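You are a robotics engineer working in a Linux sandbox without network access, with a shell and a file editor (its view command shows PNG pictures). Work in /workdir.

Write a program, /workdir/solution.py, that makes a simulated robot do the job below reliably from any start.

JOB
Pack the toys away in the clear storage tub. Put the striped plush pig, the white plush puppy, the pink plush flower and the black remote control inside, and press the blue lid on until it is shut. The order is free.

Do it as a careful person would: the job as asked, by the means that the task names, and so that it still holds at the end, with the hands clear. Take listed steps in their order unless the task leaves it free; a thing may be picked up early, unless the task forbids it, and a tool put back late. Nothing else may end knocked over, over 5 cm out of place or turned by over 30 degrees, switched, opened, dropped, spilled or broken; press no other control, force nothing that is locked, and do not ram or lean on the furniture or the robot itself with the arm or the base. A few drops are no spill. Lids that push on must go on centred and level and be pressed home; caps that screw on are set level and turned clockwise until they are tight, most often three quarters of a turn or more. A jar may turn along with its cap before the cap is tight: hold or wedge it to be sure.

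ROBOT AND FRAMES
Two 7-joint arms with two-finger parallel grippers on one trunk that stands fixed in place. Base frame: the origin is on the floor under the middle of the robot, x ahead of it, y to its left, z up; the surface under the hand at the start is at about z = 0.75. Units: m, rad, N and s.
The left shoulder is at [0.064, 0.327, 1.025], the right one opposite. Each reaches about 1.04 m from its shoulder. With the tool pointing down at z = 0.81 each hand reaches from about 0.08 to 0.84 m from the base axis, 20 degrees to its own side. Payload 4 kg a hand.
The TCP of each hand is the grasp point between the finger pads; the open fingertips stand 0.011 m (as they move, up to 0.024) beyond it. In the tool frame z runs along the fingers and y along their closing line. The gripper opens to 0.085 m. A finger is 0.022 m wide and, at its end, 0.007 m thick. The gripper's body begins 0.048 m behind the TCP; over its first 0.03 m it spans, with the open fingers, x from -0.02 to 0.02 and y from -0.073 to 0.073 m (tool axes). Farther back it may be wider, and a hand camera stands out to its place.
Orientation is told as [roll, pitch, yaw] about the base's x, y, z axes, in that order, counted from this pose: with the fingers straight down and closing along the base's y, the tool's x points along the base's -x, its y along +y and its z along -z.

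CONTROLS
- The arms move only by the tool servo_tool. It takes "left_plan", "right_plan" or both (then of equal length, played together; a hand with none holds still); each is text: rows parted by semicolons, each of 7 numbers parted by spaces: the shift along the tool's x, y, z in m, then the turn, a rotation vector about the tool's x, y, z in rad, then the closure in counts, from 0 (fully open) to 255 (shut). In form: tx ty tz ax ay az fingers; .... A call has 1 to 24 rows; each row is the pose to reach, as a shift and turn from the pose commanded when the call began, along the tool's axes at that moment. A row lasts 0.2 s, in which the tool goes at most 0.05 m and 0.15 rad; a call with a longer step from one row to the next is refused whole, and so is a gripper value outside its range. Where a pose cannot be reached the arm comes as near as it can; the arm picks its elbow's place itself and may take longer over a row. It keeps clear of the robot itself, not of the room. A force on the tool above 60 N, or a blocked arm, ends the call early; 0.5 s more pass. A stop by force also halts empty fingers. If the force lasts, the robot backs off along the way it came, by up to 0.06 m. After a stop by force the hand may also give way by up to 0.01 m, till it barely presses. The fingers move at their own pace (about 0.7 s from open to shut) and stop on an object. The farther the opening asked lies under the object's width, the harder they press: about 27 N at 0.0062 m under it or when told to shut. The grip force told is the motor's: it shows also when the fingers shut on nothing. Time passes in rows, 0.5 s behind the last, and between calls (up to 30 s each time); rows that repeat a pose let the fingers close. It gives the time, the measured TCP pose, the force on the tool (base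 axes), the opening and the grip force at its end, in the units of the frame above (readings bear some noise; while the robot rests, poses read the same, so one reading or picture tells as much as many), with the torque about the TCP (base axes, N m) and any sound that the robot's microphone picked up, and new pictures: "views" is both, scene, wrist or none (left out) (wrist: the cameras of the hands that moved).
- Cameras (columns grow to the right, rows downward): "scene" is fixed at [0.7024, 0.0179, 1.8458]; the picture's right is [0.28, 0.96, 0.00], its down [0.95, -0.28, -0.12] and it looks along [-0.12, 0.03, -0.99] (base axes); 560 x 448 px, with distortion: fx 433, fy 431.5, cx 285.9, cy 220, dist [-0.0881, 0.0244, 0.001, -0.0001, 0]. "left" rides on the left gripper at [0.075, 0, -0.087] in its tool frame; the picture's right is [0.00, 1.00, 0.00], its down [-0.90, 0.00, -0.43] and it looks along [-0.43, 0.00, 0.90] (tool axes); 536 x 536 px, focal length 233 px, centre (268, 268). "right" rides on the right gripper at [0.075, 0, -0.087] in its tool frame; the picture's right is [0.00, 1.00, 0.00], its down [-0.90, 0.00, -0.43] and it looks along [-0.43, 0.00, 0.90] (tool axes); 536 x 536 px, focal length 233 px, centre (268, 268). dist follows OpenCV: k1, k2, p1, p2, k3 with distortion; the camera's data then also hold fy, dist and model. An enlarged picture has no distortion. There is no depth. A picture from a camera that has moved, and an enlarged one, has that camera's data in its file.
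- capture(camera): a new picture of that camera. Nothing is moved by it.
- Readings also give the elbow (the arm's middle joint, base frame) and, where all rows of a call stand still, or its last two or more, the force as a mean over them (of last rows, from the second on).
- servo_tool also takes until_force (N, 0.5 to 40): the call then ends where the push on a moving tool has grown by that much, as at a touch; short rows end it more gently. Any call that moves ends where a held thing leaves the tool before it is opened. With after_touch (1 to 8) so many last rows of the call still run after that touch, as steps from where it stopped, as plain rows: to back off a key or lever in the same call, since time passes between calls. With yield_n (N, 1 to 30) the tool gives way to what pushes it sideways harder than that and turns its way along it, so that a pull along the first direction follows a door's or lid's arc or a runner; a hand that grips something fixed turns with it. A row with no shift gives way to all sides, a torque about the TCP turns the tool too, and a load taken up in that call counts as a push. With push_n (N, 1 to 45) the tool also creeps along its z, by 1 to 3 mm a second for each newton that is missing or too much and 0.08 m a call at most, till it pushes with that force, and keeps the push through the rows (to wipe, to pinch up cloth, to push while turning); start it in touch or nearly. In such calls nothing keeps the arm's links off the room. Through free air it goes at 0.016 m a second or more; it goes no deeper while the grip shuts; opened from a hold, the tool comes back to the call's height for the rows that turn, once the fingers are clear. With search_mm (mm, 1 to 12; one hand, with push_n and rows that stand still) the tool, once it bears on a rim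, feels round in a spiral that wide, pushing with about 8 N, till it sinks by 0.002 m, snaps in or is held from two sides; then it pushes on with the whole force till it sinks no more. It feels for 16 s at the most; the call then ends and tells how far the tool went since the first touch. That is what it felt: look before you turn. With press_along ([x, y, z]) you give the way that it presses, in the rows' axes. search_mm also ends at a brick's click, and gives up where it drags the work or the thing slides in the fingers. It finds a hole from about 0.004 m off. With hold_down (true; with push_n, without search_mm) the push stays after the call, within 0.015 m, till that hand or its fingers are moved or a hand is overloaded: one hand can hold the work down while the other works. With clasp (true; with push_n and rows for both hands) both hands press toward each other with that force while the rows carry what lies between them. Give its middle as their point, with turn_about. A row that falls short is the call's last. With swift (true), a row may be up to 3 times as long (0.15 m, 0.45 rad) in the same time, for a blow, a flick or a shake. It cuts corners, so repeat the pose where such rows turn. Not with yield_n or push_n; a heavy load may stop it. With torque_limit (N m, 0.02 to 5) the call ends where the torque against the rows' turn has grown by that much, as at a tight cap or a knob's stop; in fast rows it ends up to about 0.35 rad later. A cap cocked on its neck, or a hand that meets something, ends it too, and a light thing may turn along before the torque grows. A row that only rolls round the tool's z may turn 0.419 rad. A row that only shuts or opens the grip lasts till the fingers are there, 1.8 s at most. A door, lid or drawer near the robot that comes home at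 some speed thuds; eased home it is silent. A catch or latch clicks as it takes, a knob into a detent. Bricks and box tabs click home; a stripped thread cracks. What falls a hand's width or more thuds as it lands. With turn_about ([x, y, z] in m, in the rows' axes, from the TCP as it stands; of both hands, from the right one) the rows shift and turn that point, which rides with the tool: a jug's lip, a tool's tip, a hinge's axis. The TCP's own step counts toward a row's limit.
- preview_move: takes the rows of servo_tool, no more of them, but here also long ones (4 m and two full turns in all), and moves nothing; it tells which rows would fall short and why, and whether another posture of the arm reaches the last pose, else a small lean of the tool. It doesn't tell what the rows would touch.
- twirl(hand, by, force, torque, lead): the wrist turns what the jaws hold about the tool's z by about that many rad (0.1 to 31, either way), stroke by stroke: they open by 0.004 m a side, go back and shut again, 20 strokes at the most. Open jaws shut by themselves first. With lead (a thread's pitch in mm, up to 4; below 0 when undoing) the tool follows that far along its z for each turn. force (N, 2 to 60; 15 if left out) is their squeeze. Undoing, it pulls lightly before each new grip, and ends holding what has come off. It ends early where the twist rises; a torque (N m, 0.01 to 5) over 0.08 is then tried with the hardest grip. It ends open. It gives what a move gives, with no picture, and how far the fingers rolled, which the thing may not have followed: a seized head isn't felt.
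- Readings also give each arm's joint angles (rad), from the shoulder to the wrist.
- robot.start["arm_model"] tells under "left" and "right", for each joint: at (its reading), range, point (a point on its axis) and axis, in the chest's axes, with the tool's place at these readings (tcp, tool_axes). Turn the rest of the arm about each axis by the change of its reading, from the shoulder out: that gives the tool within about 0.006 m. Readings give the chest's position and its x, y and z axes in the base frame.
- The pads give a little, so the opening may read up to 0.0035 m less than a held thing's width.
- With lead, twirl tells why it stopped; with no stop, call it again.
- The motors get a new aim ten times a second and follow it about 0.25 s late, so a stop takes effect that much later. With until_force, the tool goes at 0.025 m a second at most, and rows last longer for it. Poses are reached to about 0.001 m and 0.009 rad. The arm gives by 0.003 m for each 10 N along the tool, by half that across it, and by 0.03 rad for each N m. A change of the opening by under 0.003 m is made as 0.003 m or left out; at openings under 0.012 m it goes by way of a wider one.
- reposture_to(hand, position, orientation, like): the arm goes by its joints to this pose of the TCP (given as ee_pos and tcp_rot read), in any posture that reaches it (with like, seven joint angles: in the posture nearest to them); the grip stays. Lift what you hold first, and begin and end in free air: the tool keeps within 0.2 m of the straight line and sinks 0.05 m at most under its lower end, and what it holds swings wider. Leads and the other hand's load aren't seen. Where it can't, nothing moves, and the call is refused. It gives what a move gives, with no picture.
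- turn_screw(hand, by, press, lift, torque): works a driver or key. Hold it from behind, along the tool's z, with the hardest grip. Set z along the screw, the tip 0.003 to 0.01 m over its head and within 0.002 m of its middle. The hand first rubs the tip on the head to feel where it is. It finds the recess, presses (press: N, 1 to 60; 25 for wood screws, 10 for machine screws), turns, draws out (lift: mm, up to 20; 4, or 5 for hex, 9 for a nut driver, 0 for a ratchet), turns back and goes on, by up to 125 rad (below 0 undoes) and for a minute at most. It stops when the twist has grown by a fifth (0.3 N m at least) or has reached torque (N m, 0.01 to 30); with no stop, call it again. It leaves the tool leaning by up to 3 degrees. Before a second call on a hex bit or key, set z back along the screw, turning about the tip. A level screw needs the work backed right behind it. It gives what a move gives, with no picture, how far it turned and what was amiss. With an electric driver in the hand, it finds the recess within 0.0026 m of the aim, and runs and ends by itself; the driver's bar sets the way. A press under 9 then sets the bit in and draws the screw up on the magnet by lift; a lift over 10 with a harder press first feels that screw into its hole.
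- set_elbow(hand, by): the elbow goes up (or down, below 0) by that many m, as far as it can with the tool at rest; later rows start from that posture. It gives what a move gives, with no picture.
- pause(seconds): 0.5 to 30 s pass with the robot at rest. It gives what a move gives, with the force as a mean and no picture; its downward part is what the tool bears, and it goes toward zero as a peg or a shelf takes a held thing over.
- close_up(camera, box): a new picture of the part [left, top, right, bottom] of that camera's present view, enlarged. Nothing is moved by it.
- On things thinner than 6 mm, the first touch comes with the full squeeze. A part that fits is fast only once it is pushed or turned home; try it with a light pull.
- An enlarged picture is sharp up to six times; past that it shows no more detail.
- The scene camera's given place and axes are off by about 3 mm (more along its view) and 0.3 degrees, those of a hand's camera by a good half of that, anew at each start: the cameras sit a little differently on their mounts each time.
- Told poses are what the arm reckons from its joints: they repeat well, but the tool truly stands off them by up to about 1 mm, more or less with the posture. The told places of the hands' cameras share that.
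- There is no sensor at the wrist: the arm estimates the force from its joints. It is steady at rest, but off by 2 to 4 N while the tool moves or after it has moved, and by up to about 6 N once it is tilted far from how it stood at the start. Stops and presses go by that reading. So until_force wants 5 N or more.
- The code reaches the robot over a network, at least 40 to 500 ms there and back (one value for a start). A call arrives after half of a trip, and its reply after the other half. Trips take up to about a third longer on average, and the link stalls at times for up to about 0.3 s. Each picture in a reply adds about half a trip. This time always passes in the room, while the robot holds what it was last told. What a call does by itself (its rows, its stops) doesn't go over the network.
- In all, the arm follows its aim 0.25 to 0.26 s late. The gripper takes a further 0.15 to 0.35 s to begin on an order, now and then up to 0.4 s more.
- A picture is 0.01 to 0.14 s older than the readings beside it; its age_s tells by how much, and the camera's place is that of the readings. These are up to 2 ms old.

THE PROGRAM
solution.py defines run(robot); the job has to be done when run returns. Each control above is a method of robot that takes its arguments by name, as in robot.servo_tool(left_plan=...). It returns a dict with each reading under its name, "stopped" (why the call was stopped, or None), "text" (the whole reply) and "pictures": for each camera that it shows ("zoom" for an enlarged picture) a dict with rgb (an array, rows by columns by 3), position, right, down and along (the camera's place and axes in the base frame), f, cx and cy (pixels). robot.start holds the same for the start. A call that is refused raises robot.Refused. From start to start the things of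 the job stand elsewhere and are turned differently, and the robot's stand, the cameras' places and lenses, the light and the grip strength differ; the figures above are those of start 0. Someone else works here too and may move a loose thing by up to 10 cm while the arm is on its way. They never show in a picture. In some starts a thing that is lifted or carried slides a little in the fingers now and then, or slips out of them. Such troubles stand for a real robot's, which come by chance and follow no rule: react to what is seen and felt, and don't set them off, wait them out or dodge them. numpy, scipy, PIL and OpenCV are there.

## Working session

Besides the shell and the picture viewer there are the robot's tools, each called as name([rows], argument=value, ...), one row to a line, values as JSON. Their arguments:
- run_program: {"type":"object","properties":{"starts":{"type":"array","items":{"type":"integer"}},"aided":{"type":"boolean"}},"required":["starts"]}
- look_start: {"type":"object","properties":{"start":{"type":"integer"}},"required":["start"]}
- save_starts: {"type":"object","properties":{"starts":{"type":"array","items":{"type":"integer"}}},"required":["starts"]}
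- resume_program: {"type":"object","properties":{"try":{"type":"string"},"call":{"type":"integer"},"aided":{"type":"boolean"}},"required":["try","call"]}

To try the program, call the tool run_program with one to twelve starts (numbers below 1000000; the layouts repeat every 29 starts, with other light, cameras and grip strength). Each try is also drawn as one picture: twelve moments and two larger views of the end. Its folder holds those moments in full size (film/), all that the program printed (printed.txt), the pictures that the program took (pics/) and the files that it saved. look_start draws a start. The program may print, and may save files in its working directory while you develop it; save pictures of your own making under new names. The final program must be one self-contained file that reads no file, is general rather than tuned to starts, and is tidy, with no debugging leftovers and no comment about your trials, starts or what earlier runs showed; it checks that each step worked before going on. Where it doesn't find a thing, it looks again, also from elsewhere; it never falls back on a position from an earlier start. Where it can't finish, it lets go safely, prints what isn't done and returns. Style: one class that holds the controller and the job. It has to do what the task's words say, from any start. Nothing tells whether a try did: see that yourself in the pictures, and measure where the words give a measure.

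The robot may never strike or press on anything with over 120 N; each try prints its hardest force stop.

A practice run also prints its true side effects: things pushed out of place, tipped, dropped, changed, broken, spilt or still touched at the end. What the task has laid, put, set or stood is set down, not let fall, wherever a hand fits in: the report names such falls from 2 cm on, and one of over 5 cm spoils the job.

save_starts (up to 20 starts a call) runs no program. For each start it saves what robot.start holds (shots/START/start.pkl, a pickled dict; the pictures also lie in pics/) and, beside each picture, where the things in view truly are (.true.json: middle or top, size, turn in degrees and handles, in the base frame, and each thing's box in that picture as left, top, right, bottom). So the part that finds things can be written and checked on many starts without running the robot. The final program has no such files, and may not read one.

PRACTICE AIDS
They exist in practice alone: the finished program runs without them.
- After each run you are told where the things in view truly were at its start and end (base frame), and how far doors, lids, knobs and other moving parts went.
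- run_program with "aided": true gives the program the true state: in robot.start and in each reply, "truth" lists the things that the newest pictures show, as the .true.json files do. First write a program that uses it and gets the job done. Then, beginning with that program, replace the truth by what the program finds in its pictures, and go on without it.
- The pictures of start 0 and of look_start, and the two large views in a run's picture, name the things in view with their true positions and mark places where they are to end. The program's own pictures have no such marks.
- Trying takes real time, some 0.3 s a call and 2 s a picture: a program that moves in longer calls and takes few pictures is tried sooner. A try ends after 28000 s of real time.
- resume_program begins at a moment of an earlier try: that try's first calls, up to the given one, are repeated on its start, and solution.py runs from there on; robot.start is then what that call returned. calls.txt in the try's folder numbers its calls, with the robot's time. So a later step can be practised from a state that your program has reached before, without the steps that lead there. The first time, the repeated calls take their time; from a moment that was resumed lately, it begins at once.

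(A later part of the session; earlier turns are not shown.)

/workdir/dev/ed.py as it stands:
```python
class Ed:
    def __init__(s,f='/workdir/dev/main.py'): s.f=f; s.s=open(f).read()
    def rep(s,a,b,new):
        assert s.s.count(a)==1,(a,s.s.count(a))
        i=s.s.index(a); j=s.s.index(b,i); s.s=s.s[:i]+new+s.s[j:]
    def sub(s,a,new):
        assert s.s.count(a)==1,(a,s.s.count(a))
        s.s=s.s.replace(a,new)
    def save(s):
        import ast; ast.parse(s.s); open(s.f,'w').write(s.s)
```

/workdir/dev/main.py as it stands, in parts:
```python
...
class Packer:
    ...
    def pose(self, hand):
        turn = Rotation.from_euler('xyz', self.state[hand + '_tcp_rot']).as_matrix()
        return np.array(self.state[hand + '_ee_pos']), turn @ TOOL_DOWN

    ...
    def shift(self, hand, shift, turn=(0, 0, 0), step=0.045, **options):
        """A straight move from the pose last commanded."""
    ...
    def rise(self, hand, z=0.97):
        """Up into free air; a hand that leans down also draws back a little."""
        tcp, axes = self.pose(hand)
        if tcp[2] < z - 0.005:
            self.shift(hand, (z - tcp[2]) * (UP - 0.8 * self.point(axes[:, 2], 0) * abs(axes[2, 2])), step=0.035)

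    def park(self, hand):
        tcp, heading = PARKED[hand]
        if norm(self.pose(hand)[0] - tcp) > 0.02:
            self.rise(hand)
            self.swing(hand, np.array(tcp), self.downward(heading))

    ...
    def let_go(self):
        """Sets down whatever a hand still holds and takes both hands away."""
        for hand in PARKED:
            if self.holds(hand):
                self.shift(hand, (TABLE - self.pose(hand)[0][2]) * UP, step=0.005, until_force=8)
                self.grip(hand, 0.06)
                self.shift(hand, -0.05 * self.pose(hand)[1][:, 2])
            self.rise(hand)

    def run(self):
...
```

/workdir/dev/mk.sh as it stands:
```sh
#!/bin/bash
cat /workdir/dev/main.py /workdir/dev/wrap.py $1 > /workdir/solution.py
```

resume_program(try="053_start40", call=19, aided=true)

```text
start 40: the program ran to its end; ended at 325 s after 141 calls; force stops 0; side effects: none; picture: runs/055_start40/film.png
truly, at the start (base frame, m): remote control middle [0.37, 0.127, 0.761], turned 104.0 degrees; storage tub top [0.61, 0.368, 0.753], turned 82.0 degrees; striped plush pig middle [0.4, -0.054, 0.776]; storage tub middle [0.61, 0.368, 0.802], turned 82.0 degrees; plush puppy middle [0.74, 0.131, 0.768]; plush flower middle [0.592, 0.001, 0.768]; drive stick middle [0.355, 0.169, 0.787], turned to -0.0 degrees (shut 0.0, open 25.0)
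truly, at the end (base frame, m): remote control middle [0.609, 0.326, 0.772], turned -6.0 degrees; striped plush pig middle [0.585, 0.302, 0.811]; storage tub middle [0.611, 0.368, 0.802], turned 82.0 degrees; plush puppy middle [0.629, 0.379, 0.801]; plush flower middle [0.613, 0.391, 0.77]; tub lid middle [0.612, 0.366, 0.854], turned -98.0 degrees; artificial plant middle [0.583, 0.134, 0.781], turned -129.0 degrees; front wheels middle [0.85, 0.546, 0.781], turned to 6.0 degrees (shut 0.0, open 360.0); battery cover middle [0.85, 0.594, 0.794], turned -90.0 degrees; radio car middle [0.85, 0.598, 0.773], turned -90.0 degrees; rear wheels middle [0.85, 0.649, 0.788], turned to 0.0 degrees (shut 0.0, open 360.0)
truly, parts that move: drive stick turns from 0 (shut) to 25 (open) degrees: -0 at the start, -0.1 to 0.2 on the way, 0.1 at the end; front wheels turns from 0 (shut) to 360 (open) degrees: 6 at the start, 6 to 6 on the way, 6 at the end; rear wheels turns from 0 (shut) to 360 (open) degrees: 0 at the start, 0 to 0 on the way, 0 at the end; clear pencil case lid turns from 0 (shut) to 115 (open) degrees: -0 at the start, -0 to -0 on the way, -0 at the end; blue pencil case lid turns from 0 (shut) to 115 (open) degrees: -0 at the start, -0 to -0 on the way, -0 at the end; pink box lid turns from 0 (shut) to 115 (open) degrees: -0 at the start, -0 to -0 on the way, -0 at the end
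picks 4 surveys 4 stowlooks 5 drags 1 pushes 1 presses 1 takes 1 stick 0 refused 0 lost 0 short 0 | The toys are in the tub and the lid is shut.
```

```bash
cd /workdir; python3 -m pyflakes dev/main.py 2>&1 | head; python3 - <<'EOF'
import ast,re
s=open('/workdir/dev/main.py').read(); t=ast.parse(s)
names=[n.name for n in ast.walk(t) if isinstance(n,ast.FunctionDef)]+[x.id for n in t.body if isinstance(n,ast.Assign) for x in ast.walk(n.targets[0]) if isinstance(x,ast.Name)]+re.findall(r'self\.(\w+) =',s)
print([n for n in set(names) if len(re.findall(r'\b'+n+r'\b',s))<2])
for f in ast.walk(t):
    if isinstance(f,ast.FunctionDef):
        st={x.id for x in ast.walk(f) if isinstance(x,ast.Name) and isinstance(x.ctx,ast.Store)}|{a.arg for a in f.args.args}
        ld={x.id for x in ast.walk(f) if isinstance(x,ast.Name) and isinstance(x.ctx,ast.Load)}
        if st-ld-{'_','self'}: print(f.name,st-ld-{'_'})
print(max(map(len,s.split('\n'))), s.count('\n'))
EOF
cp dev/main.py solution.py
```

```text
python3.13: No module named pyflakes
['__init__']
119 939
```

run_program(starts=[46,47,48,58])

```text
start 46: the program ran to its end; ended at 280 s after 143 calls; force stops 0; side effects: none; picture: runs/056_start46/film.png
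truly, at the start (base frame, m): remote control middle [0.322, -0.014, 0.761], turned 114.0 degrees; storage tub top [0.685, 0.509, 0.753], turned 148.0 degrees; striped plush pig middle [0.45, -0.104, 0.776]; storage tub middle [0.685, 0.509, 0.802], turned 148.0 degrees; plush puppy middle [0.79, 0.081, 0.768]; plush flower middle [0.642, -0.049, 0.768]; light button middle [0.354, -0.039, 0.764], slid to -0.0 (shut 0.0, open 0.003); drive stick middle [0.3, 0.024, 0.787], turned to -0.0 degrees (shut 0.0, open 25.0); artificial plant middle [0.633, 0.084, 0.781], turned -129.0 degrees
truly, at the end (base frame, m): remote control middle [0.725, 0.486, 0.764], turned -124.0 degrees; striped plush pig middle [0.735, 0.519, 0.802]; storage tub middle [0.685, 0.509, 0.802], turned 148.0 degrees; plush puppy middle [0.679, 0.535, 0.807]; plush flower middle [0.663, 0.518, 0.77]; tub lid middle [0.688, 0.507, 0.854], turned -122.0 degrees; drive stick middle [0.704, 0.447, 0.79], turned to -0.0 degrees (shut 0.0, open 25.0); cover screw middle [0.9, 0.517, 0.79], turned -90.0 degrees; battery cover middle [0.9, 0.544, 0.794], turned -90.0 degrees; front wheels middle [0.9, 0.496, 0.781], turned to 6.0 degrees (shut 0.0, open 360.0); radio car middle [0.9, 0.548, 0.773], turned -90.0 degrees; rear wheels middle [0.9, 0.599, 0.788], turned to 0.0 degrees (shut 0.0, open 360.0); test button middle [0.65, 0.82, 0.77], slid to -0.0 (shut 0.0, open 0.003); battery tester middle [0.69, 0.82, 0.765], turned -90.0 degrees; tester spring middle [0.676, 0.845, 0.775], slid to -0.0 (shut 0.0, open 0.003); green box lid middle [0.847, 0.829, 0.778], turned to -0.0 degrees (shut 0.0, open 115.0)
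truly, parts that move: light button slides from 0 (shut) to 3 (open) mm: -0 at the start, -0 to -0 on the way, -0 at the end; drive stick turns from 0 (shut) to 25 (open) degrees: -0 at the start, -0 to -0 on the way, -0 at the end; front wheels turns from 0 (shut) to 360 (open) degrees: 6 at the start, 6 to 6 on the way, 6 at the end; test button slides from 0 (shut) to 3 (open) mm: -0 at the start, -0 to -0 on the way, -0 at the end; rear wheels turns from 0 (shut) to 360 (open) degrees: 0 at the start, 0 to 0 on the way, 0 at the end; tester spring slides from 0 (shut) to 3 (open) mm: -0 at the start, -0 to -0 on the way, -0 at the end; green box lid turns from 0 (shut) to 115 (open) degrees: -0 at the start, -0 to -0 on the way, -0 at the end; car power switch slides from 0 (shut) to 6 (open) mm: 0 at the start, 0 to 0 on the way, 0 at the end
The toys are in the tub and the lid is shut.

start 47: the program ran to its end; ended at 284 s after 137 calls; force stops 0; side effects: none; picture: runs/056_start47/film.png
truly, at the start (base frame, m): remote control middle [0.263, 0.26, 0.761], turned -82.0 degrees; storage tub top [0.61, 0.406, 0.753], turned -64.0 degrees; striped plush pig middle [0.45, -0.104, 0.776]; storage tub middle [0.61, 0.406, 0.802], turned -64.0 degrees; plush puppy middle [0.79, 0.081, 0.768]; plush flower middle [0.642, -0.049, 0.768]; drive stick middle [0.274, 0.217, 0.787], turned to -0.0 degrees (shut 0.0, open 25.0); light button middle [0.239, 0.293, 0.764], slid to -0.0 (shut 0.0, open 0.003)
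truly, at the end (base frame, m): remote control middle [0.628, 0.367, 0.764], turned -155.0 degrees; striped plush pig middle [0.654, 0.391, 0.802]; storage tub middle [0.61, 0.406, 0.802], turned -64.0 degrees; plush puppy middle [0.615, 0.431, 0.81]; plush flower middle [0.59, 0.432, 0.77]; tub lid middle [0.609, 0.407, 0.854], turned -152.0 degrees; drive stick middle [0.59, 0.345, 0.79], turned to 0.0 degrees (shut 0.0, open 25.0); front wheels middle [0.9, 0.496, 0.781], turned to 6.0 degrees (shut 0.0, open 360.0); battery cover middle [0.9, 0.544, 0.794], turned -90.0 degrees; radio car middle [0.9, 0.548, 0.773], turned -90.0 degrees; artificial plant middle [0.633, 0.084, 0.781], turned -129.0 degrees; rear wheels middle [0.9, 0.599, 0.788], turned to 0.0 degrees (shut 0.0, open 360.0)
truly, parts that move: drive stick turns from 0 (shut) to 25 (open) degrees: -0 at the start, -0.1 to -0 on the way, 0 at the end; light button slides from 0 (shut) to 3 (open) mm: -0 at the start, -0 to -0 on the way, -0 at the end; front wheels turns from 0 (shut) to 360 (open) degrees: 6 at the start, 6 to 6 on the way, 6 at the end; rear wheels turns from 0 (shut) to 360 (open) degrees: 0 at the start, 0 to 0 on the way, 0 at the end; clear pencil case lid turns from 0 (shut) to 115 (open) degrees: -0 at the start, -0 to -0 on the way, -0 at the end; blue pencil case lid turns from 0 (shut) to 115 (open) degrees: -0 at the start, -0 to -0 on the way, -0 at the end; pink box lid turns from 0 (shut) to 115 (open) degrees: -0 at the start, -0 to -0 on the way, -0 at the end
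The toys are in the tub and the lid is shut.

start 48: the program ran to its end; ended at 306 s after 137 calls; force stops 0; side effects: none; picture: runs/056_start48/film.png
truly, at the start (base frame, m): remote control middle [0.364, -0.024, 0.761], turned -148.0 degrees; storage tub top [0.563, 0.36, 0.753], turned 140.0 degrees; striped plush pig middle [0.45, -0.154, 0.776]; storage tub middle [0.563, 0.36, 0.802], turned 140.0 degrees; plush puppy middle [0.79, 0.031, 0.768]; plush flower middle [0.642, -0.099, 0.768]; drive stick middle [0.329, -0.051, 0.787], turned to -0.0 degrees (shut 0.0, open 25.0); artificial plant middle [0.633, 0.034, 0.781], turned -129.0 degrees
truly, at the end (base frame, m): remote control middle [0.534, 0.328, 0.764], turned 141.0 degrees; striped plush pig middle [0.566, 0.314, 0.802]; storage tub middle [0.563, 0.36, 0.802], turned 140.0 degrees; plush puppy middle [0.587, 0.367, 0.808]; plush flower middle [0.575, 0.394, 0.77]; tub lid middle [0.564, 0.36, 0.854], turned -131.0 degrees; drive stick middle [0.498, 0.353, 0.79], turned to -0.0 degrees (shut 0.0, open 25.0); front wheels middle [0.9, 0.446, 0.781], turned to 6.0 degrees (shut 0.0, open 360.0); artificial plant middle [0.633, 0.034, 0.781], turned -129.0 degrees; battery cover middle [0.9, 0.494, 0.794], turned -90.0 degrees; radio car middle [0.9, 0.498, 0.773], turned -90.0 degrees; rear wheels middle [0.9, 0.55, 0.788], turned to 0.0 degrees (shut 0.0, open 360.0)
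truly, parts that move: drive stick turns from 0 (shut) to 25 (open) degrees: -0 at the start, -0 to 0.1 on the way, -0 at the end; light button slides from 0 (shut) to 3 (open) mm: -0 at the start, -0 to -0 on the way, -0 at the end; front wheels turns from 0 (shut) to 360 (open) degrees: 6 at the start, 6 to 6 on the way, 6 at the end; rear wheels turns from 0 (shut) to 360 (open) degrees: 0 at the start, 0 to 0 on the way, 0 at the end; test button slides from 0 (shut) to 3 (open) mm: -0 at the start, -0 to -0 on the way, -0 at the end; clear pencil case lid turns from 0 (shut) to 115 (open) degrees: -0 at the start, -0 to -0 on the way, -0 at the end; blue pencil case lid turns from 0 (shut) to 115 (open) degrees: -0 at the start, -0 to -0 on the way, -0 at the end; tester spring slides from 0 (shut) to 3 (open) mm: -0 at the start, -0 to -0 on the way, -0 at the end
The toys are in the tub and the lid is shut.

start 58: the program ran to its end; ended at 283 s after 137 calls; force stops 0; side effects: none; picture: runs/056_start58/film.png
truly, at the start (base frame, m): remote control middle [0.563, 0.327, 0.761], turned -70.0 degrees; storage tub top [0.82, 0.31, 0.753], turned -90.0 degrees; striped plush pig middle [0.5, -0.104, 0.776]; storage tub middle [0.82, 0.31, 0.802], turned -90.0 degrees; plush puppy middle [0.84, 0.081, 0.768]; plush flower middle [0.692, -0.049, 0.768]; drive stick middle [0.582, 0.287, 0.787], turned to -0.0 degrees (shut 0.0, open 25.0); artificial plant middle [0.683, 0.084, 0.781], turned -129.0 degrees
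truly, at the end (base frame, m): remote control middle [0.813, 0.264, 0.764], turned -5.0 degrees; striped plush pig middle [0.793, 0.263, 0.802]; storage tub middle [0.821, 0.31, 0.802], turned -90.0 degrees; plush puppy middle [0.839, 0.323, 0.8]; plush flower middle [0.817, 0.336, 0.77]; tub lid middle [0.821, 0.308, 0.854], turned -178.0 degrees; drive stick middle [0.858, 0.264, 0.79], turned to -0.0 degrees (shut 0.0, open 25.0); front wheels middle [0.95, 0.496, 0.781], turned to 6.0 degrees (shut 0.0, open 360.0); cover screw middle [0.95, 0.517, 0.79], turned -90.0 degrees; artificial plant middle [0.683, 0.084, 0.781], turned -129.0 degrees; battery cover middle [0.95, 0.544, 0.794], turned -90.0 degrees; radio car middle [0.95, 0.548, 0.773], turned -90.0 degrees; rear wheels middle [0.95, 0.599, 0.788], turned to 0.0 degrees (shut 0.0, open 360.0); car power switch middle [0.953, 0.615, 0.798], slid to 0.0 (shut 0.0, open 0.006); clear pencil case lid middle [1.044, -0.015, 0.776], turned to -0.0 degrees (shut 0.0, open 115.0)
truly, parts that move: drive stick turns from 0 (shut) to 25 (open) degrees: -0 at the start, -0.1 to 0.1 on the way, -0 at the end; light button slides from 0 (shut) to 3 (open) mm: -0 at the start, -0 to -0 on the way, -0 at the end; front wheels turns from 0 (shut) to 360 (open) degrees: 6 at the start, 6 to 6 on the way, 6 at the end; rear wheels turns from 0 (shut) to 360 (open) degrees: 0 at the start, 0 to 0 on the way, 0 at the end; clear pencil case lid turns from 0 (shut) to 115 (open) degrees: -0 at the start, -0 to -0 on the way, -0 at the end; blue pencil case lid turns from 0 (shut) to 115 (open) degrees: -0 at the start, -0 to -0 on the way, -0 at the end; pink box lid turns from 0 (shut) to 115 (open) degrees: -0 at the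 start, -0 to -0 on the way, -0 at the end; car power switch slides from 0 (shut) to 6 (open) mm: 0 at the start, 0 to 0 on the way, 0 at the end
The toys are in the tub and the lid is shut.
```

View /workdir/runs/056_start46/film.png

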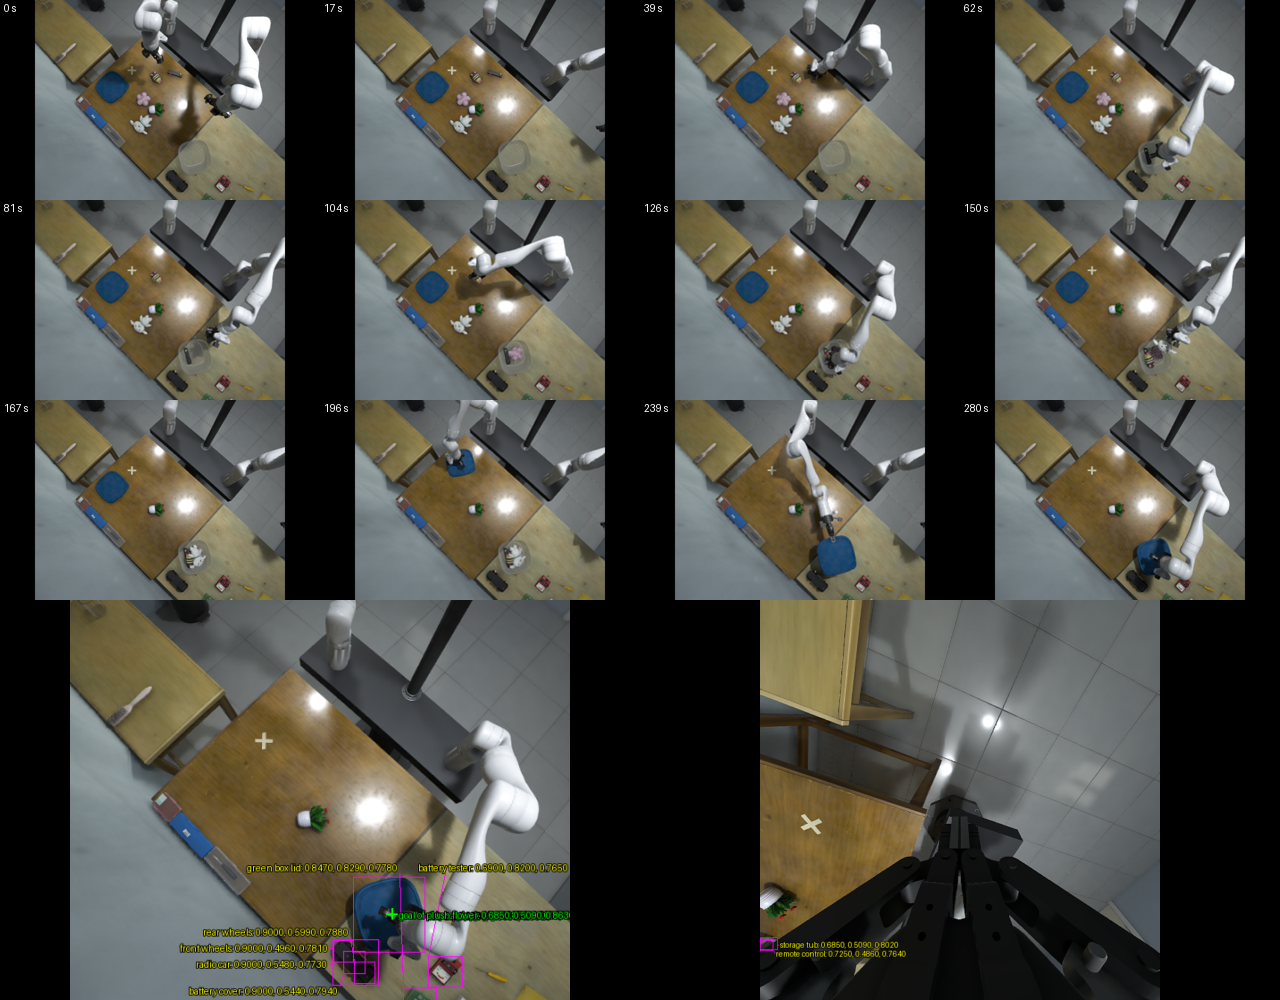

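```bash
cd /workdir; cat > dev/e1.py <<'EOF'
from ed import Ed
e=Ed()
e.sub("""                self.shift(hand, -0.05 * self.pose(hand)[1][:, 2])
            self.rise(hand)
""","""                self.shift(hand, -0.05 * self.pose(hand)[1][:, 2])
            self.park(hand)
""")
e.save()
EOF
python3 dev/e1.py; dev/mk.sh
```

```text
(no output)
```

run_program(starts=[59,60,61,62,63,64,65,66,67,68,69,70], aided=true)

```text
start 59: the program ran to its end; ended at 277 s after 138 calls; force stops 0; side effects: none; picture: runs/057_start59/film.png
truly, at the start (base frame, m): remote control middle [0.48, 0.247, 0.761], turned 73.0 degrees; storage tub top [0.728, 0.341, 0.753], turned 175.0 degrees; striped plush pig middle [0.45, -0.104, 0.776]; storage tub middle [0.728, 0.341, 0.802], turned 175.0 degrees; plush puppy middle [0.79, 0.081, 0.768]; plush flower middle [0.642, -0.049, 0.768]; drive stick middle [0.489, 0.29, 0.787], turned to -0.0 degrees (shut 0.0, open 25.0)
truly, at the end (base frame, m): remote control middle [0.723, 0.295, 0.764], turned -7.0 degrees; striped plush pig middle [0.702, 0.295, 0.802]; storage tub middle [0.73, 0.341, 0.802], turned 176.0 degrees; plush puppy middle [0.745, 0.352, 0.801]; plush flower middle [0.732, 0.368, 0.77]
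truly, parts that move: drive stick turns from 0 (shut) to 25 (open) degrees: -0 at the start, -0.1 to 0.1 on the way, 0.1 at the end; light button slides from 0 (shut) to 3 (open) mm: -0 at the start, -0 to -0 on the way, -0 at the end; front wheels turns from 0 (shut) to 360 (open) degrees: 6 at the start, 6 to 6 on the way, 6 at the end; rear wheels turns from 0 (shut) to 360 (open) degrees: 0 at the start, 0 to 0 on the way, 0 at the end; clear pencil case lid turns from 0 (shut) to 115 (open) degrees: -0 at the start, -0 to -0 on the way, -0 at the end; blue pencil case lid turns from 0 (shut) to 115 (open) degrees: -0 at the start, -0 to -0 on the way, -0 at the end; car power switch slides from 0 (shut) to 6 (open) mm: 0 at the start, 0 to 0 on the way, 0 at the end; pink box lid turns from 0 (shut) to 115 (open) degrees: -0 at the start, -0 to -0 on the way, -0 at the end
picks 4 surveys 2 stowlooks 5 drags 1 pushes 1 presses 1 takes 1 stick 0 refused 0 lost 0 short 0 | The toys are in the tub and the lid is shut.

start 60: the program ran to its end; ended at 340 s after 141 calls; force stops 0; side effects: tub was pushed out of place; picture: runs/057_start60/film.png
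truly, at the start (base frame, m): remote control middle [0.396, 0.365, 0.761], turned -2.0 degrees; storage tub top [0.612, 0.297, 0.753], turned 93.0 degrees; striped plush pig middle [0.45, -0.104, 0.776]; storage tub middle [0.612, 0.297, 0.802], turned 93.0 degrees; plush puppy middle [0.79, 0.081, 0.768]; plush flower middle [0.642, -0.049, 0.768]; drive stick middle [0.44, 0.367, 0.787], turned to -0.0 degrees (shut 0.0, open 25.0); artificial plant middle [0.633, 0.084, 0.781], turned -129.0 degrees
truly, at the end (base frame, m): remote control middle [0.524, 0.232, 0.764], turned -25.0 degrees; striped plush pig middle [0.516, 0.228, 0.802]; storage tub middle [0.551, 0.27, 0.802], turned 80.0 degrees; plush puppy middle [0.567, 0.279, 0.801]; plush flower middle [0.555, 0.293, 0.77]
truly, parts that move: drive stick turns from 0 (shut) to 25 (open) degrees: -0 at the start, -0.2 to 6.1 on the way, 0.3 at the end; light button slides from 0 (shut) to 3 (open) mm: -0 at the start, -0 to -0 on the way, -0 at the end; front wheels turns from 0 (shut) to 360 (open) degrees: 6 at the start, 6 to 6 on the way, 6 at the end; rear wheels turns from 0 (shut) to 360 (open) degrees: 0 at the start, 0 to 0 on the way, 0 at the end; clear pencil case lid turns from 0 (shut) to 115 (open) degrees: -0 at the start, -0 to -0 on the way, -0 at the end; blue pencil case lid turns from 0 (shut) to 115 (open) degrees: -0 at the start, -0 to -0 on the way, -0 at the end; pink box lid turns from 0 (shut) to 115 (open) degrees: -0 at the start, -0 to -0 on the way, -0 at the end
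picks 4 surveys 3 stowlooks 5 drags 1 pushes 1 presses 1 takes 1 stick 1 refused 0 lost 1 short 0 | The toys are in the tub and the lid is shut.

start 61: the program ran to its end; ended at 321 s after 138 calls; force stops 0; side effects: none; picture: runs/057_start61/film.png
truly, at the start (base frame, m): remote control middle [0.352, -0.008, 0.761], turned -169.0 degrees; storage tub top [0.677, 0.37, 0.753], turned 69.0 degrees; striped plush pig middle [0.45, -0.104, 0.776]; storage tub middle [0.677, 0.37, 0.802], turned 69.0 degrees; plush puppy middle [0.79, 0.081, 0.768]; plush flower middle [0.642, -0.049, 0.768]; drive stick middle [0.31, -0.02, 0.787], turned to -0.0 degrees (shut 0.0, open 25.0); artificial plant middle [0.633, 0.084, 0.781], turned -129.0 degrees; light button middle [0.384, 0.017, 0.764], slid to -0.0 (shut 0.0, open 0.003)
truly, at the end (base frame, m): remote control middle [0.664, 0.327, 0.764], turned 158.0 degrees; storage tub top [0.678, 0.37, 0.753], turned 69.0 degrees; striped plush pig middle [0.698, 0.327, 0.801]; storage tub middle [0.678, 0.37, 0.802], turned 69.0 degrees; plush puppy middle [0.694, 0.382, 0.812]; plush flower middle [0.689, 0.399, 0.77]
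truly, parts that move: drive stick turns from 0 (shut) to 25 (open) degrees: -0 at the start, -0.1 to 0.2 on the way, 0 at the end; light button slides from 0 (shut) to 3 (open) mm: -0 at the start, -0 to -0 on the way, -0 at the end; front wheels turns from 0 (shut) to 360 (open) degrees: 6 at the start, 6 to 6 on the way, 6 at the end; rear wheels turns from 0 (shut) to 360 (open) degrees: 0 at the start, 0 to 0 on the way, 0 at the end; clear pencil case lid turns from 0 (shut) to 115 (open) degrees: -0 at the start, -0 to -0 on the way, -0 at the end; blue pencil case lid turns from 0 (shut) to 115 (open) degrees: -0 at the start, -0 to -0 on the way, -0 at the end; test button slides from 0 (shut) to 3 (open) mm: -0 at the start, -0 to -0 on the way, -0 at the end; pink box lid turns from 0 (shut) to 115 (open) degrees: -0 at the start, -0 to -0 on the way, -0 at the end
picks 4 surveys 2 stowlooks 5 drags 1 pushes 1 presses 1 takes 1 stick 0 refused 0 lost 0 short 0 | The toys are in the tub and the lid is shut.

start 62: the program ran to its end; ended at 340 s after 138 calls; force stops 0; side effects: none; picture: runs/057_start62/film.png
truly, at the start (base frame, m): remote control middle [0.353, 0.207, 0.761], turned -168.0 degrees; storage tub top [0.595, 0.482, 0.753], turned -65.0 degrees; striped plush pig middle [0.45, -0.104, 0.776]; storage tub middle [0.595, 0.482, 0.802], turned -65.0 degrees; plush puppy middle [0.79, 0.081, 0.768]; plush flower middle [0.642, -0.049, 0.768]; light button middle [0.384, 0.233, 0.764], slid to -0.0 (shut 0.0, open 0.003); drive stick middle [0.311, 0.194, 0.787], turned to -0.0 degrees (shut 0.0, open 25.0); artificial plant middle [0.633, 0.084, 0.781], turned -129.0 degrees
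truly, at the end (base frame, m): remote control middle [0.615, 0.439, 0.764], turned -155.0 degrees; striped plush pig middle [0.638, 0.459, 0.801]; storage tub middle [0.595, 0.482, 0.802], turned -65.0 degrees; plush puppy middle [0.6, 0.501, 0.809]; plush flower middle [0.581, 0.506, 0.77]
truly, parts that move: light button slides from 0 (shut) to 3 (open) mm: -0 at the start, -0 to -0 on the way, -0 at the end; drive stick turns from 0 (shut) to 25 (open) degrees: -0 at the start, -0.1 to -0 on the way, 0 at the end; front wheels turns from 0 (shut) to 360 (open) degrees: 6 at the start, 6 to 6 on the way, 6 at the end; rear wheels turns from 0 (shut) to 360 (open) degrees: 0 at the start, 0 to 0 on the way, 0 at the end; test button slides from 0 (shut) to 3 (open) mm: -0 at the start, -0 to -0 on the way, -0 at the end; tester spring slides from 0 (shut) to 3 (open) mm: -0 at the start, -0 to -0 on the way, -0 at the end; green box lid turns from 0 (shut) to 115 (open) degrees: -0 at the start, -0 to -0 on the way, -0 at the end; clear pencil case lid turns from 0 (shut) to 115 (open) degrees: -0 at the start, -0 to -0 on the way, -0 at the end
picks 4 surveys 2 stowlooks 5 drags 1 pushes 1 presses 1 takes 1 stick 0 refused 0 lost 0 short 0 | The toys are in the tub and the lid is shut.

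start 63: the program ran to its end; ended at 308 s after 138 calls; force stops 0; side effects: none; picture: runs/057_start63/film.png
truly, at the start (base frame, m): remote control middle [0.269, 0.191, 0.761], turned -3.0 degrees; storage tub top [0.539, 0.351, 0.753], turned -150.0 degrees; striped plush pig middle [0.4, -0.104, 0.776]; storage tub middle [0.539, 0.351, 0.802], turned -150.0 degrees; plush puppy middle [0.74, 0.081, 0.768]; plush flower middle [0.592, -0.049, 0.768]; drive stick middle [0.313, 0.193, 0.787], turned to -0.0 degrees (shut 0.0, open 25.0); light button middle [0.232, 0.174, 0.764], slid to -0.0 (shut 0.0, open 0.003); artificial plant middle [0.583, 0.084, 0.781], turned -129.0 degrees
truly, at the end (base frame, m): remote control middle [0.557, 0.309, 0.764], turned 26.0 degrees; striped plush pig middle [0.543, 0.295, 0.802]; storage tub middle [0.54, 0.351, 0.802], turned -150.0 degrees; plush puppy middle [0.546, 0.37, 0.801]; plush flower middle [0.525, 0.37, 0.77]
truly, parts that move: drive stick turns from 0 (shut) to 25 (open) degrees: -0 at the start, -0.2 to -0 on the way, 0 at the end; light button slides from 0 (shut) to 3 (open) mm: -0 at the start, -0 to -0 on the way, -0 at the end; front wheels turns from 0 (shut) to 360 (open) degrees: 6 at the start, 6 to 6 on the way, 6 at the end; rear wheels turns from 0 (shut) to 360 (open) degrees: 0 at the start, 0 to 0 on the way, 0 at the end; clear pencil case lid turns from 0 (shut) to 115 (open) degrees: -0 at the start, -0 to -0 on the way, -0 at the end; blue pencil case lid turns from 0 (shut) to 115 (open) degrees: -0 at the start, -0 to -0 on the way, -0 at the end; pink box lid turns from 0 (shut) to 115 (open) degrees: -0 at the start, -0 to -0 on the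 way, -0 at the end
picks 4 surveys 2 stowlooks 5 drags 1 pushes 1 presses 1 takes 1 stick 0 refused 0 lost 0 short 0 | The toys are in the tub and the lid is shut.

start 64: the program ran to its end; ended at 300 s after 138 calls; force stops 0; side effects: none; picture: runs/057_start64/film.png
truly, at the start (base frame, m): remote control middle [0.316, 0.191, 0.761], turned 4.0 degrees; storage tub top [0.617, 0.409, 0.753], turned 2.0 degrees; striped plush pig middle [0.45, -0.104, 0.776]; storage tub middle [0.617, 0.409, 0.802], turned 2.0 degrees; plush puppy middle [0.79, 0.081, 0.768]; plush flower middle [0.642, -0.049, 0.768]; drive stick middle [0.36, 0.198, 0.787], turned to -0.0 degrees (shut 0.0, open 25.0); light button middle [0.281, 0.17, 0.764], slid to -0.0 (shut 0.0, open 0.003); artificial plant middle [0.633, 0.084, 0.781], turned -129.0 degrees
truly, at the end (base frame, m): remote control middle [0.618, 0.362, 0.764], turned -2.0 degrees; striped plush pig middle [0.595, 0.363, 0.802]; storage tub middle [0.618, 0.409, 0.802], turned 2.0 degrees; plush puppy middle [0.635, 0.424, 0.801]; plush flower middle [0.618, 0.437, 0.77]
truly, parts that move: drive stick turns from 0 (shut) to 25 (open) degrees: -0 at the start, -0.1 to 0.1 on the way, 0 at the end; light button slides from 0 (shut) to 3 (open) mm: -0 at the start, -0 to -0 on the way, -0 at the end; front wheels turns from 0 (shut) to 360 (open) degrees: 6 at the start, 6 to 6 on the way, 6 at the end; rear wheels turns from 0 (shut) to 360 (open) degrees: 0 at the start, 0 to 0 on the way, 0 at the end; clear pencil case lid turns from 0 (shut) to 115 (open) degrees: -0 at the start, -0 to -0 on the way, -0 at the end; blue pencil case lid turns from 0 (shut) to 115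 (open) degrees: -0 at the start, -0 to -0 on the way, -0 at the end; pink box lid turns from 0 (shut) to 115 (open) degrees: -0 at the start, -0 to -0 on the way, -0 at the end
picks 4 surveys 2 stowlooks 5 drags 1 pushes 1 presses 1 takes 1 stick 0 refused 0 lost 0 short 0 | The toys are in the tub and the lid is shut.

start 65: the program ran to its end; ended at 302 s after 138 calls; force stops 0; side effects: none; picture: runs/057_start65/film.png
truly, at the start (base frame, m): remote control middle [0.336, 0.385, 0.761], turned -87.0 degrees; storage tub top [0.589, 0.372, 0.753], turned 28.0 degrees; striped plush pig middle [0.4, -0.104, 0.776]; storage tub middle [0.589, 0.372, 0.802], turned 28.0 degrees; plush puppy middle [0.74, 0.081, 0.768]; plush flower middle [0.592, -0.049, 0.768]; drive stick middle [0.342, 0.341, 0.787], turned to -0.0 degrees (shut 0.0, open 25.0); artificial plant middle [0.583, 0.084, 0.781], turned -129.0 degrees
truly, at the end (base frame, m): remote control middle [0.61, 0.33, 0.764], turned -157.0 degrees; striped plush pig middle [0.639, 0.374, 0.797]; storage tub middle [0.59, 0.374, 0.802], turned 28.0 degrees; plush puppy middle [0.596, 0.399, 0.811]; plush flower middle [0.576, 0.397, 0.77]
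truly, parts that move: drive stick turns from 0 (shut) to 25 (open) degrees: -0 at the start, -0 to 0.1 on the way, 0 at the end; light button slides from 0 (shut) to 3 (open) mm: -0 at the start, -0 to -0 on the way, -0 at the end; front wheels turns from 0 (shut) to 360 (open) degrees: 6 at the start, 6 to 6 on the way, 6 at the end; rear wheels turns from 0 (shut) to 360 (open) degrees: 0 at the start, 0 to 0 on the way, 0 at the end; clear pencil case lid turns from 0 (shut) to 115 (open) degrees: -0 at the start, -0 to -0 on the way, -0 at the end; blue pencil case lid turns from 0 (shut) to 115 (open) degrees: -0 at the start, -0 to -0 on the way, -0 at the end; pink box lid turns from 0 (shut) to 115 (open) degrees: -0 at the start, -0 to -0 on the way, -0 at the end
picks 4 surveys 2 stowlooks 5 drags 1 pushes 1 presses 1 takes 1 stick 0 refused 0 lost 0 short 0 | The toys are in the tub and the lid is shut.

start 66: the program ran to its end; ended at 81 s after 23 calls; force stops 0; side effects: remote on the floor; remote was dropped, not set down; picture: runs/057_start66/film.png
truly, at the start (base frame, m): remote control middle [0.469, 0.166, 0.761], turned 34.0 degrees; storage tub top [0.698, 0.371, 0.753], turned -154.0 degrees; striped plush pig middle [0.5, -0.154, 0.776]; storage tub middle [0.698, 0.371, 0.802], turned -154.0 degrees; plush puppy middle [0.84, 0.031, 0.768]; plush flower middle [0.692, -0.099, 0.768]; drive stick middle [0.503, 0.194, 0.787], turned to -0.0 degrees (shut 0.0, open 25.0); light button middle [0.449, 0.13, 0.764], slid to -0.0 (shut 0.0, open 0.003); artificial plant middle [0.683, 0.034, 0.781], turned -129.0 degrees
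truly, at the end (base frame, m): storage tub top [0.698, 0.371, 0.753], turned -154.0 degrees; striped plush pig middle [0.5, -0.154, 0.776]; storage tub middle [0.698, 0.371, 0.802], turned -154.0 degrees; plush puppy middle [0.84, 0.031, 0.768]; plush flower middle [0.692, -0.099, 0.768]
truly, parts that move: drive stick turns from 0 (shut) to 25 (open) degrees: -0 at the start, -0.5 to -0 on the way, -0.5 at the end; light button slides from 0 (shut) to 3 (open) mm: -0 at the start, -0 to -0 on the way, -0 at the end
picks 1 surveys 2 stowlooks 0 drags 0 pushes 0 presses 0 takes 0 stick 0 refused 0 lost 1 short 0 | Stopped: the remote could not be taken Not done: the remote is not in the tub, the flower is not in the tub, the pig is not in the tub, the puppy is not in the tub, the lid is not shut

start 67: the program ran to its end; ended at 335 s after 152 calls; force stops 0; side effects: none; picture: runs/057_start67/film.png
truly, at the start (base frame, m): remote control middle [0.324, 0.026, 0.761], turned 112.0 degrees; storage tub top [0.756, 0.496, 0.753], turned 5.0 degrees; striped plush pig middle [0.5, -0.054, 0.776]; storage tub middle [0.756, 0.496, 0.802], turned 5.0 degrees; plush puppy middle [0.84, 0.131, 0.768]; plush flower middle [0.692, 0.001, 0.768]; light button middle [0.355, -0.001, 0.764], slid to -0.0 (shut 0.0, open 0.003); drive stick middle [0.304, 0.065, 0.787], turned to -0.0 degrees (shut 0.0, open 25.0); artificial plant middle [0.683, 0.134, 0.781], turned -129.0 degrees
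truly, at the end (base frame, m): remote control middle [0.759, 0.444, 0.764], turned -179.0 degrees; striped plush pig middle [0.795, 0.472, 0.8]; storage tub middle [0.756, 0.496, 0.802], turned 5.0 degrees; plush puppy middle [0.767, 0.515, 0.812]; plush flower middle [0.749, 0.52, 0.77]
truly, parts that move: light button slides from 0 (shut) to 3 (open) mm: -0 at the start, -0 to -0 on the way, -0 at the end; drive stick turns from 0 (shut) to 25 (open) degrees: -0 at the start, -0.2 to 0.2 on the way, 0 at the end; front wheels turns from 0 (shut) to 360 (open) degrees: 6 at the start, 6 to 6 on the way, 6 at the end; rear wheels turns from 0 (shut) to 360 (open) degrees: 0 at the start, 0 to 0 on the way, 0 at the end; test button slides from 0 (shut) to 3 (open) mm: -0 at the start, -0 to -0 on the way, -0 at the end; green box lid turns from 0 (shut) to 115 (open) degrees: -0 at the start, -0 to -0 on the way, -0 at the end; clear pencil case lid turns from 0 (shut) to 115 (open) degrees: -0 at the start, -0 to -0 on the way, -0 at the end; blue pencil case lid turns from 0 (shut) to 115 (open) degrees: -0 at the start, -0 to -0 on the way, -0 at the end
picks 5 surveys 3 stowlooks 5 drags 1 pushes 1 presses 1 takes 1 stick 0 refused 0 lost 1 short 0 | The toys are in the tub and the lid is shut.

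start 68: the program ran to its end; ended at 320 s after 138 calls; force stops 0; side effects: none; picture: runs/057_start68/film.png
truly, at the start (base frame, m): remote control middle [0.413, -0.038, 0.761], turned 18.0 degrees; storage tub top [0.792, 0.284, 0.753], turned 5.0 degrees; striped plush pig middle [0.4, -0.154, 0.776]; storage tub middle [0.792, 0.284, 0.802], turned 5.0 degrees; plush puppy middle [0.74, 0.031, 0.768]; plush flower middle [0.592, -0.099, 0.768]; drive stick middle [0.454, -0.021, 0.787], turned to -0.0 degrees (shut 0.0, open 25.0); light button middle [0.384, -0.067, 0.764], slid to -0.0 (shut 0.0, open 0.003); artificial plant middle [0.583, 0.034, 0.781], turned -129.0 degrees
truly, at the end (base frame, m): remote control middle [0.797, 0.238, 0.764], turned 2.0 degrees; striped plush pig middle [0.77, 0.235, 0.802]; storage tub middle [0.793, 0.284, 0.802], turned 5.0 degrees; plush puppy middle [0.806, 0.297, 0.801]; plush flower middle [0.791, 0.307, 0.77]
truly, parts that move: drive stick turns from 0 (shut) to 25 (open) degrees: -0 at the start, -0.1 to 0.1 on the way, -0 at the end; light button slides from 0 (shut) to 3 (open) mm: -0 at the start, -0 to -0 on the way, -0 at the end; front wheels turns from 0 (shut) to 360 (open) degrees: 6 at the start, 6 to 6 on the way, 6 at the end; rear wheels turns from 0 (shut) to 360 (open) degrees: 0 at the start, 0 to 0 on the way, 0 at the end; clear pencil case lid turns from 0 (shut) to 115 (open) degrees: -0 at the start, -0 to -0 on the way, -0 at the end; blue pencil case lid turns from 0 (shut) to 115 (open) degrees: -0 at the start, -0 to -0 on the way, -0 at the end; car power switch slides from 0 (shut) to 6 (open) mm: 0 at the start, 0 to 0 on the way, 0 at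 the end; pink box lid turns from 0 (shut) to 115 (open) degrees: -0 at the start, -0 to -0 on the way, -0 at the end
picks 4 surveys 2 stowlooks 5 drags 1 pushes 1 presses 1 takes 1 stick 0 refused 0 lost 0 short 0 | The toys are in the tub and the lid is shut.

start 69: the program ran to its end; ended at 289 s after 147 calls; force stops 0; side effects: none; picture: runs/057_start69/film.png
truly, at the start (base frame, m): remote control middle [0.37, 0.127, 0.761], turned 104.0 degrees; storage tub top [0.61, 0.368, 0.753], turned 82.0 degrees; striped plush pig middle [0.4, -0.054, 0.776]; storage tub middle [0.61, 0.368, 0.802], turned 82.0 degrees; plush puppy middle [0.74, 0.131, 0.768]; plush flower middle [0.592, 0.001, 0.768]; light button middle [0.397, 0.097, 0.764], slid to -0.0 (shut 0.0, open 0.003); drive stick middle [0.355, 0.169, 0.787], turned to -0.0 degrees (shut 0.0, open 25.0); artificial plant middle [0.583, 0.134, 0.781], turned -129.0 degrees; tub lid middle [0.7, -0.26, 0.755], turned -90.0 degrees
truly, at the end (base frame, m): remote control middle [0.607, 0.317, 0.764], turned 169.0 degrees; striped plush pig middle [0.657, 0.344, 0.793]; storage tub middle [0.611, 0.368, 0.802], turned 82.0 degrees; plush puppy middle [0.646, 0.387, 0.812]; plush flower middle [0.613, 0.397, 0.77]
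truly, parts that move: light button slides from 0 (shut) to 3 (open) mm: -0 at the start, -0 to -0 on the way, -0 at the end; drive stick turns from 0 (shut) to 25 (open) degrees: -0 at the start, -0.2 to -0 on the way, -0 at the end; front wheels turns from 0 (shut) to 360 (open) degrees: 6 at the start, 6 to 6 on the way, 6 at the end; rear wheels turns from 0 (shut) to 360 (open) degrees: 0 at the start, 0 to 0 on the way, 0 at the end; clear pencil case lid turns from 0 (shut) to 115 (open) degrees: -0 at the start, -0 to -0 on the way, -0 at the end; blue pencil case lid turns from 0 (shut) to 115 (open) degrees: -0 at the start, -0 to -0 on the way, -0 at the end; pink box lid turns from 0 (shut) to 115 (open) degrees: -0 at the start, -0 to -0 on the way, -0 at the end
picks 5 surveys 2 stowlooks 5 drags 1 pushes 1 presses 1 takes 1 stick 0 refused 0 lost 0 short 0 | The toys are in the tub and the lid is shut.

start 70: the program ran to its end; ended at 340 s after 172 calls; force stops 0; side effects: none; picture: runs/057_start70/film.png
truly, at the start (base frame, m): remote control middle [0.458, 0.076, 0.761], turned -112.0 degrees; storage tub top [0.636, 0.429, 0.753], turned -164.0 degrees; striped plush pig middle [0.5, -0.054, 0.776]; storage tub middle [0.636, 0.429, 0.802], turned -164.0 degrees; plush puppy middle [0.84, 0.131, 0.768]; plush flower middle [0.692, 0.001, 0.768]; drive stick middle [0.445, 0.034, 0.787], turned to -0.0 degrees (shut 0.0, open 25.0)
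truly, at the end (base frame, m): remote control middle [0.651, 0.381, 0.773], turned 12.0 degrees; striped plush pig middle [0.683, 0.422, 0.79]; storage tub middle [0.637, 0.429, 0.802], turned -163.0 degrees; plush puppy middle [0.651, 0.456, 0.81]; plush flower middle [0.627, 0.459, 0.77]
truly, parts that move: drive stick turns from 0 (shut) to 25 (open) degrees: -0 at the start, -0.6 to 0.4 on the way, -0.4 at the end; light button slides from 0 (shut) to 3 (open) mm: -0 at the start, -0 to -0 on the way, -0 at the end; front wheels turns from 0 (shut) to 360 (open) degrees: 6 at the start, 6 to 6 on the way, 6 at the end; rear wheels turns from 0 (shut) to 360 (open) degrees: 0 at the start, 0 to 0 on the way, 0 at the end; clear pencil case lid turns from 0 (shut) to 115 (open) degrees: -0 at the start, -0 to -0 on the way, -0 at the end; blue pencil case lid turns from 0 (shut) to 115 (open) degrees: -0 at the start, -0 to -0 on the way, -0 at the end; pink box lid turns from 0 (shut) to 115 (open) degrees: -0 at the start, -0 to -0 on the way, -0 at the end
picks 7 surveys 5 stowlooks 6 drags 1 pushes 1 presses 1 takes 1 stick 0 refused 0 lost 2 short 0 | The toys are in the tub and the lid is shut.
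```

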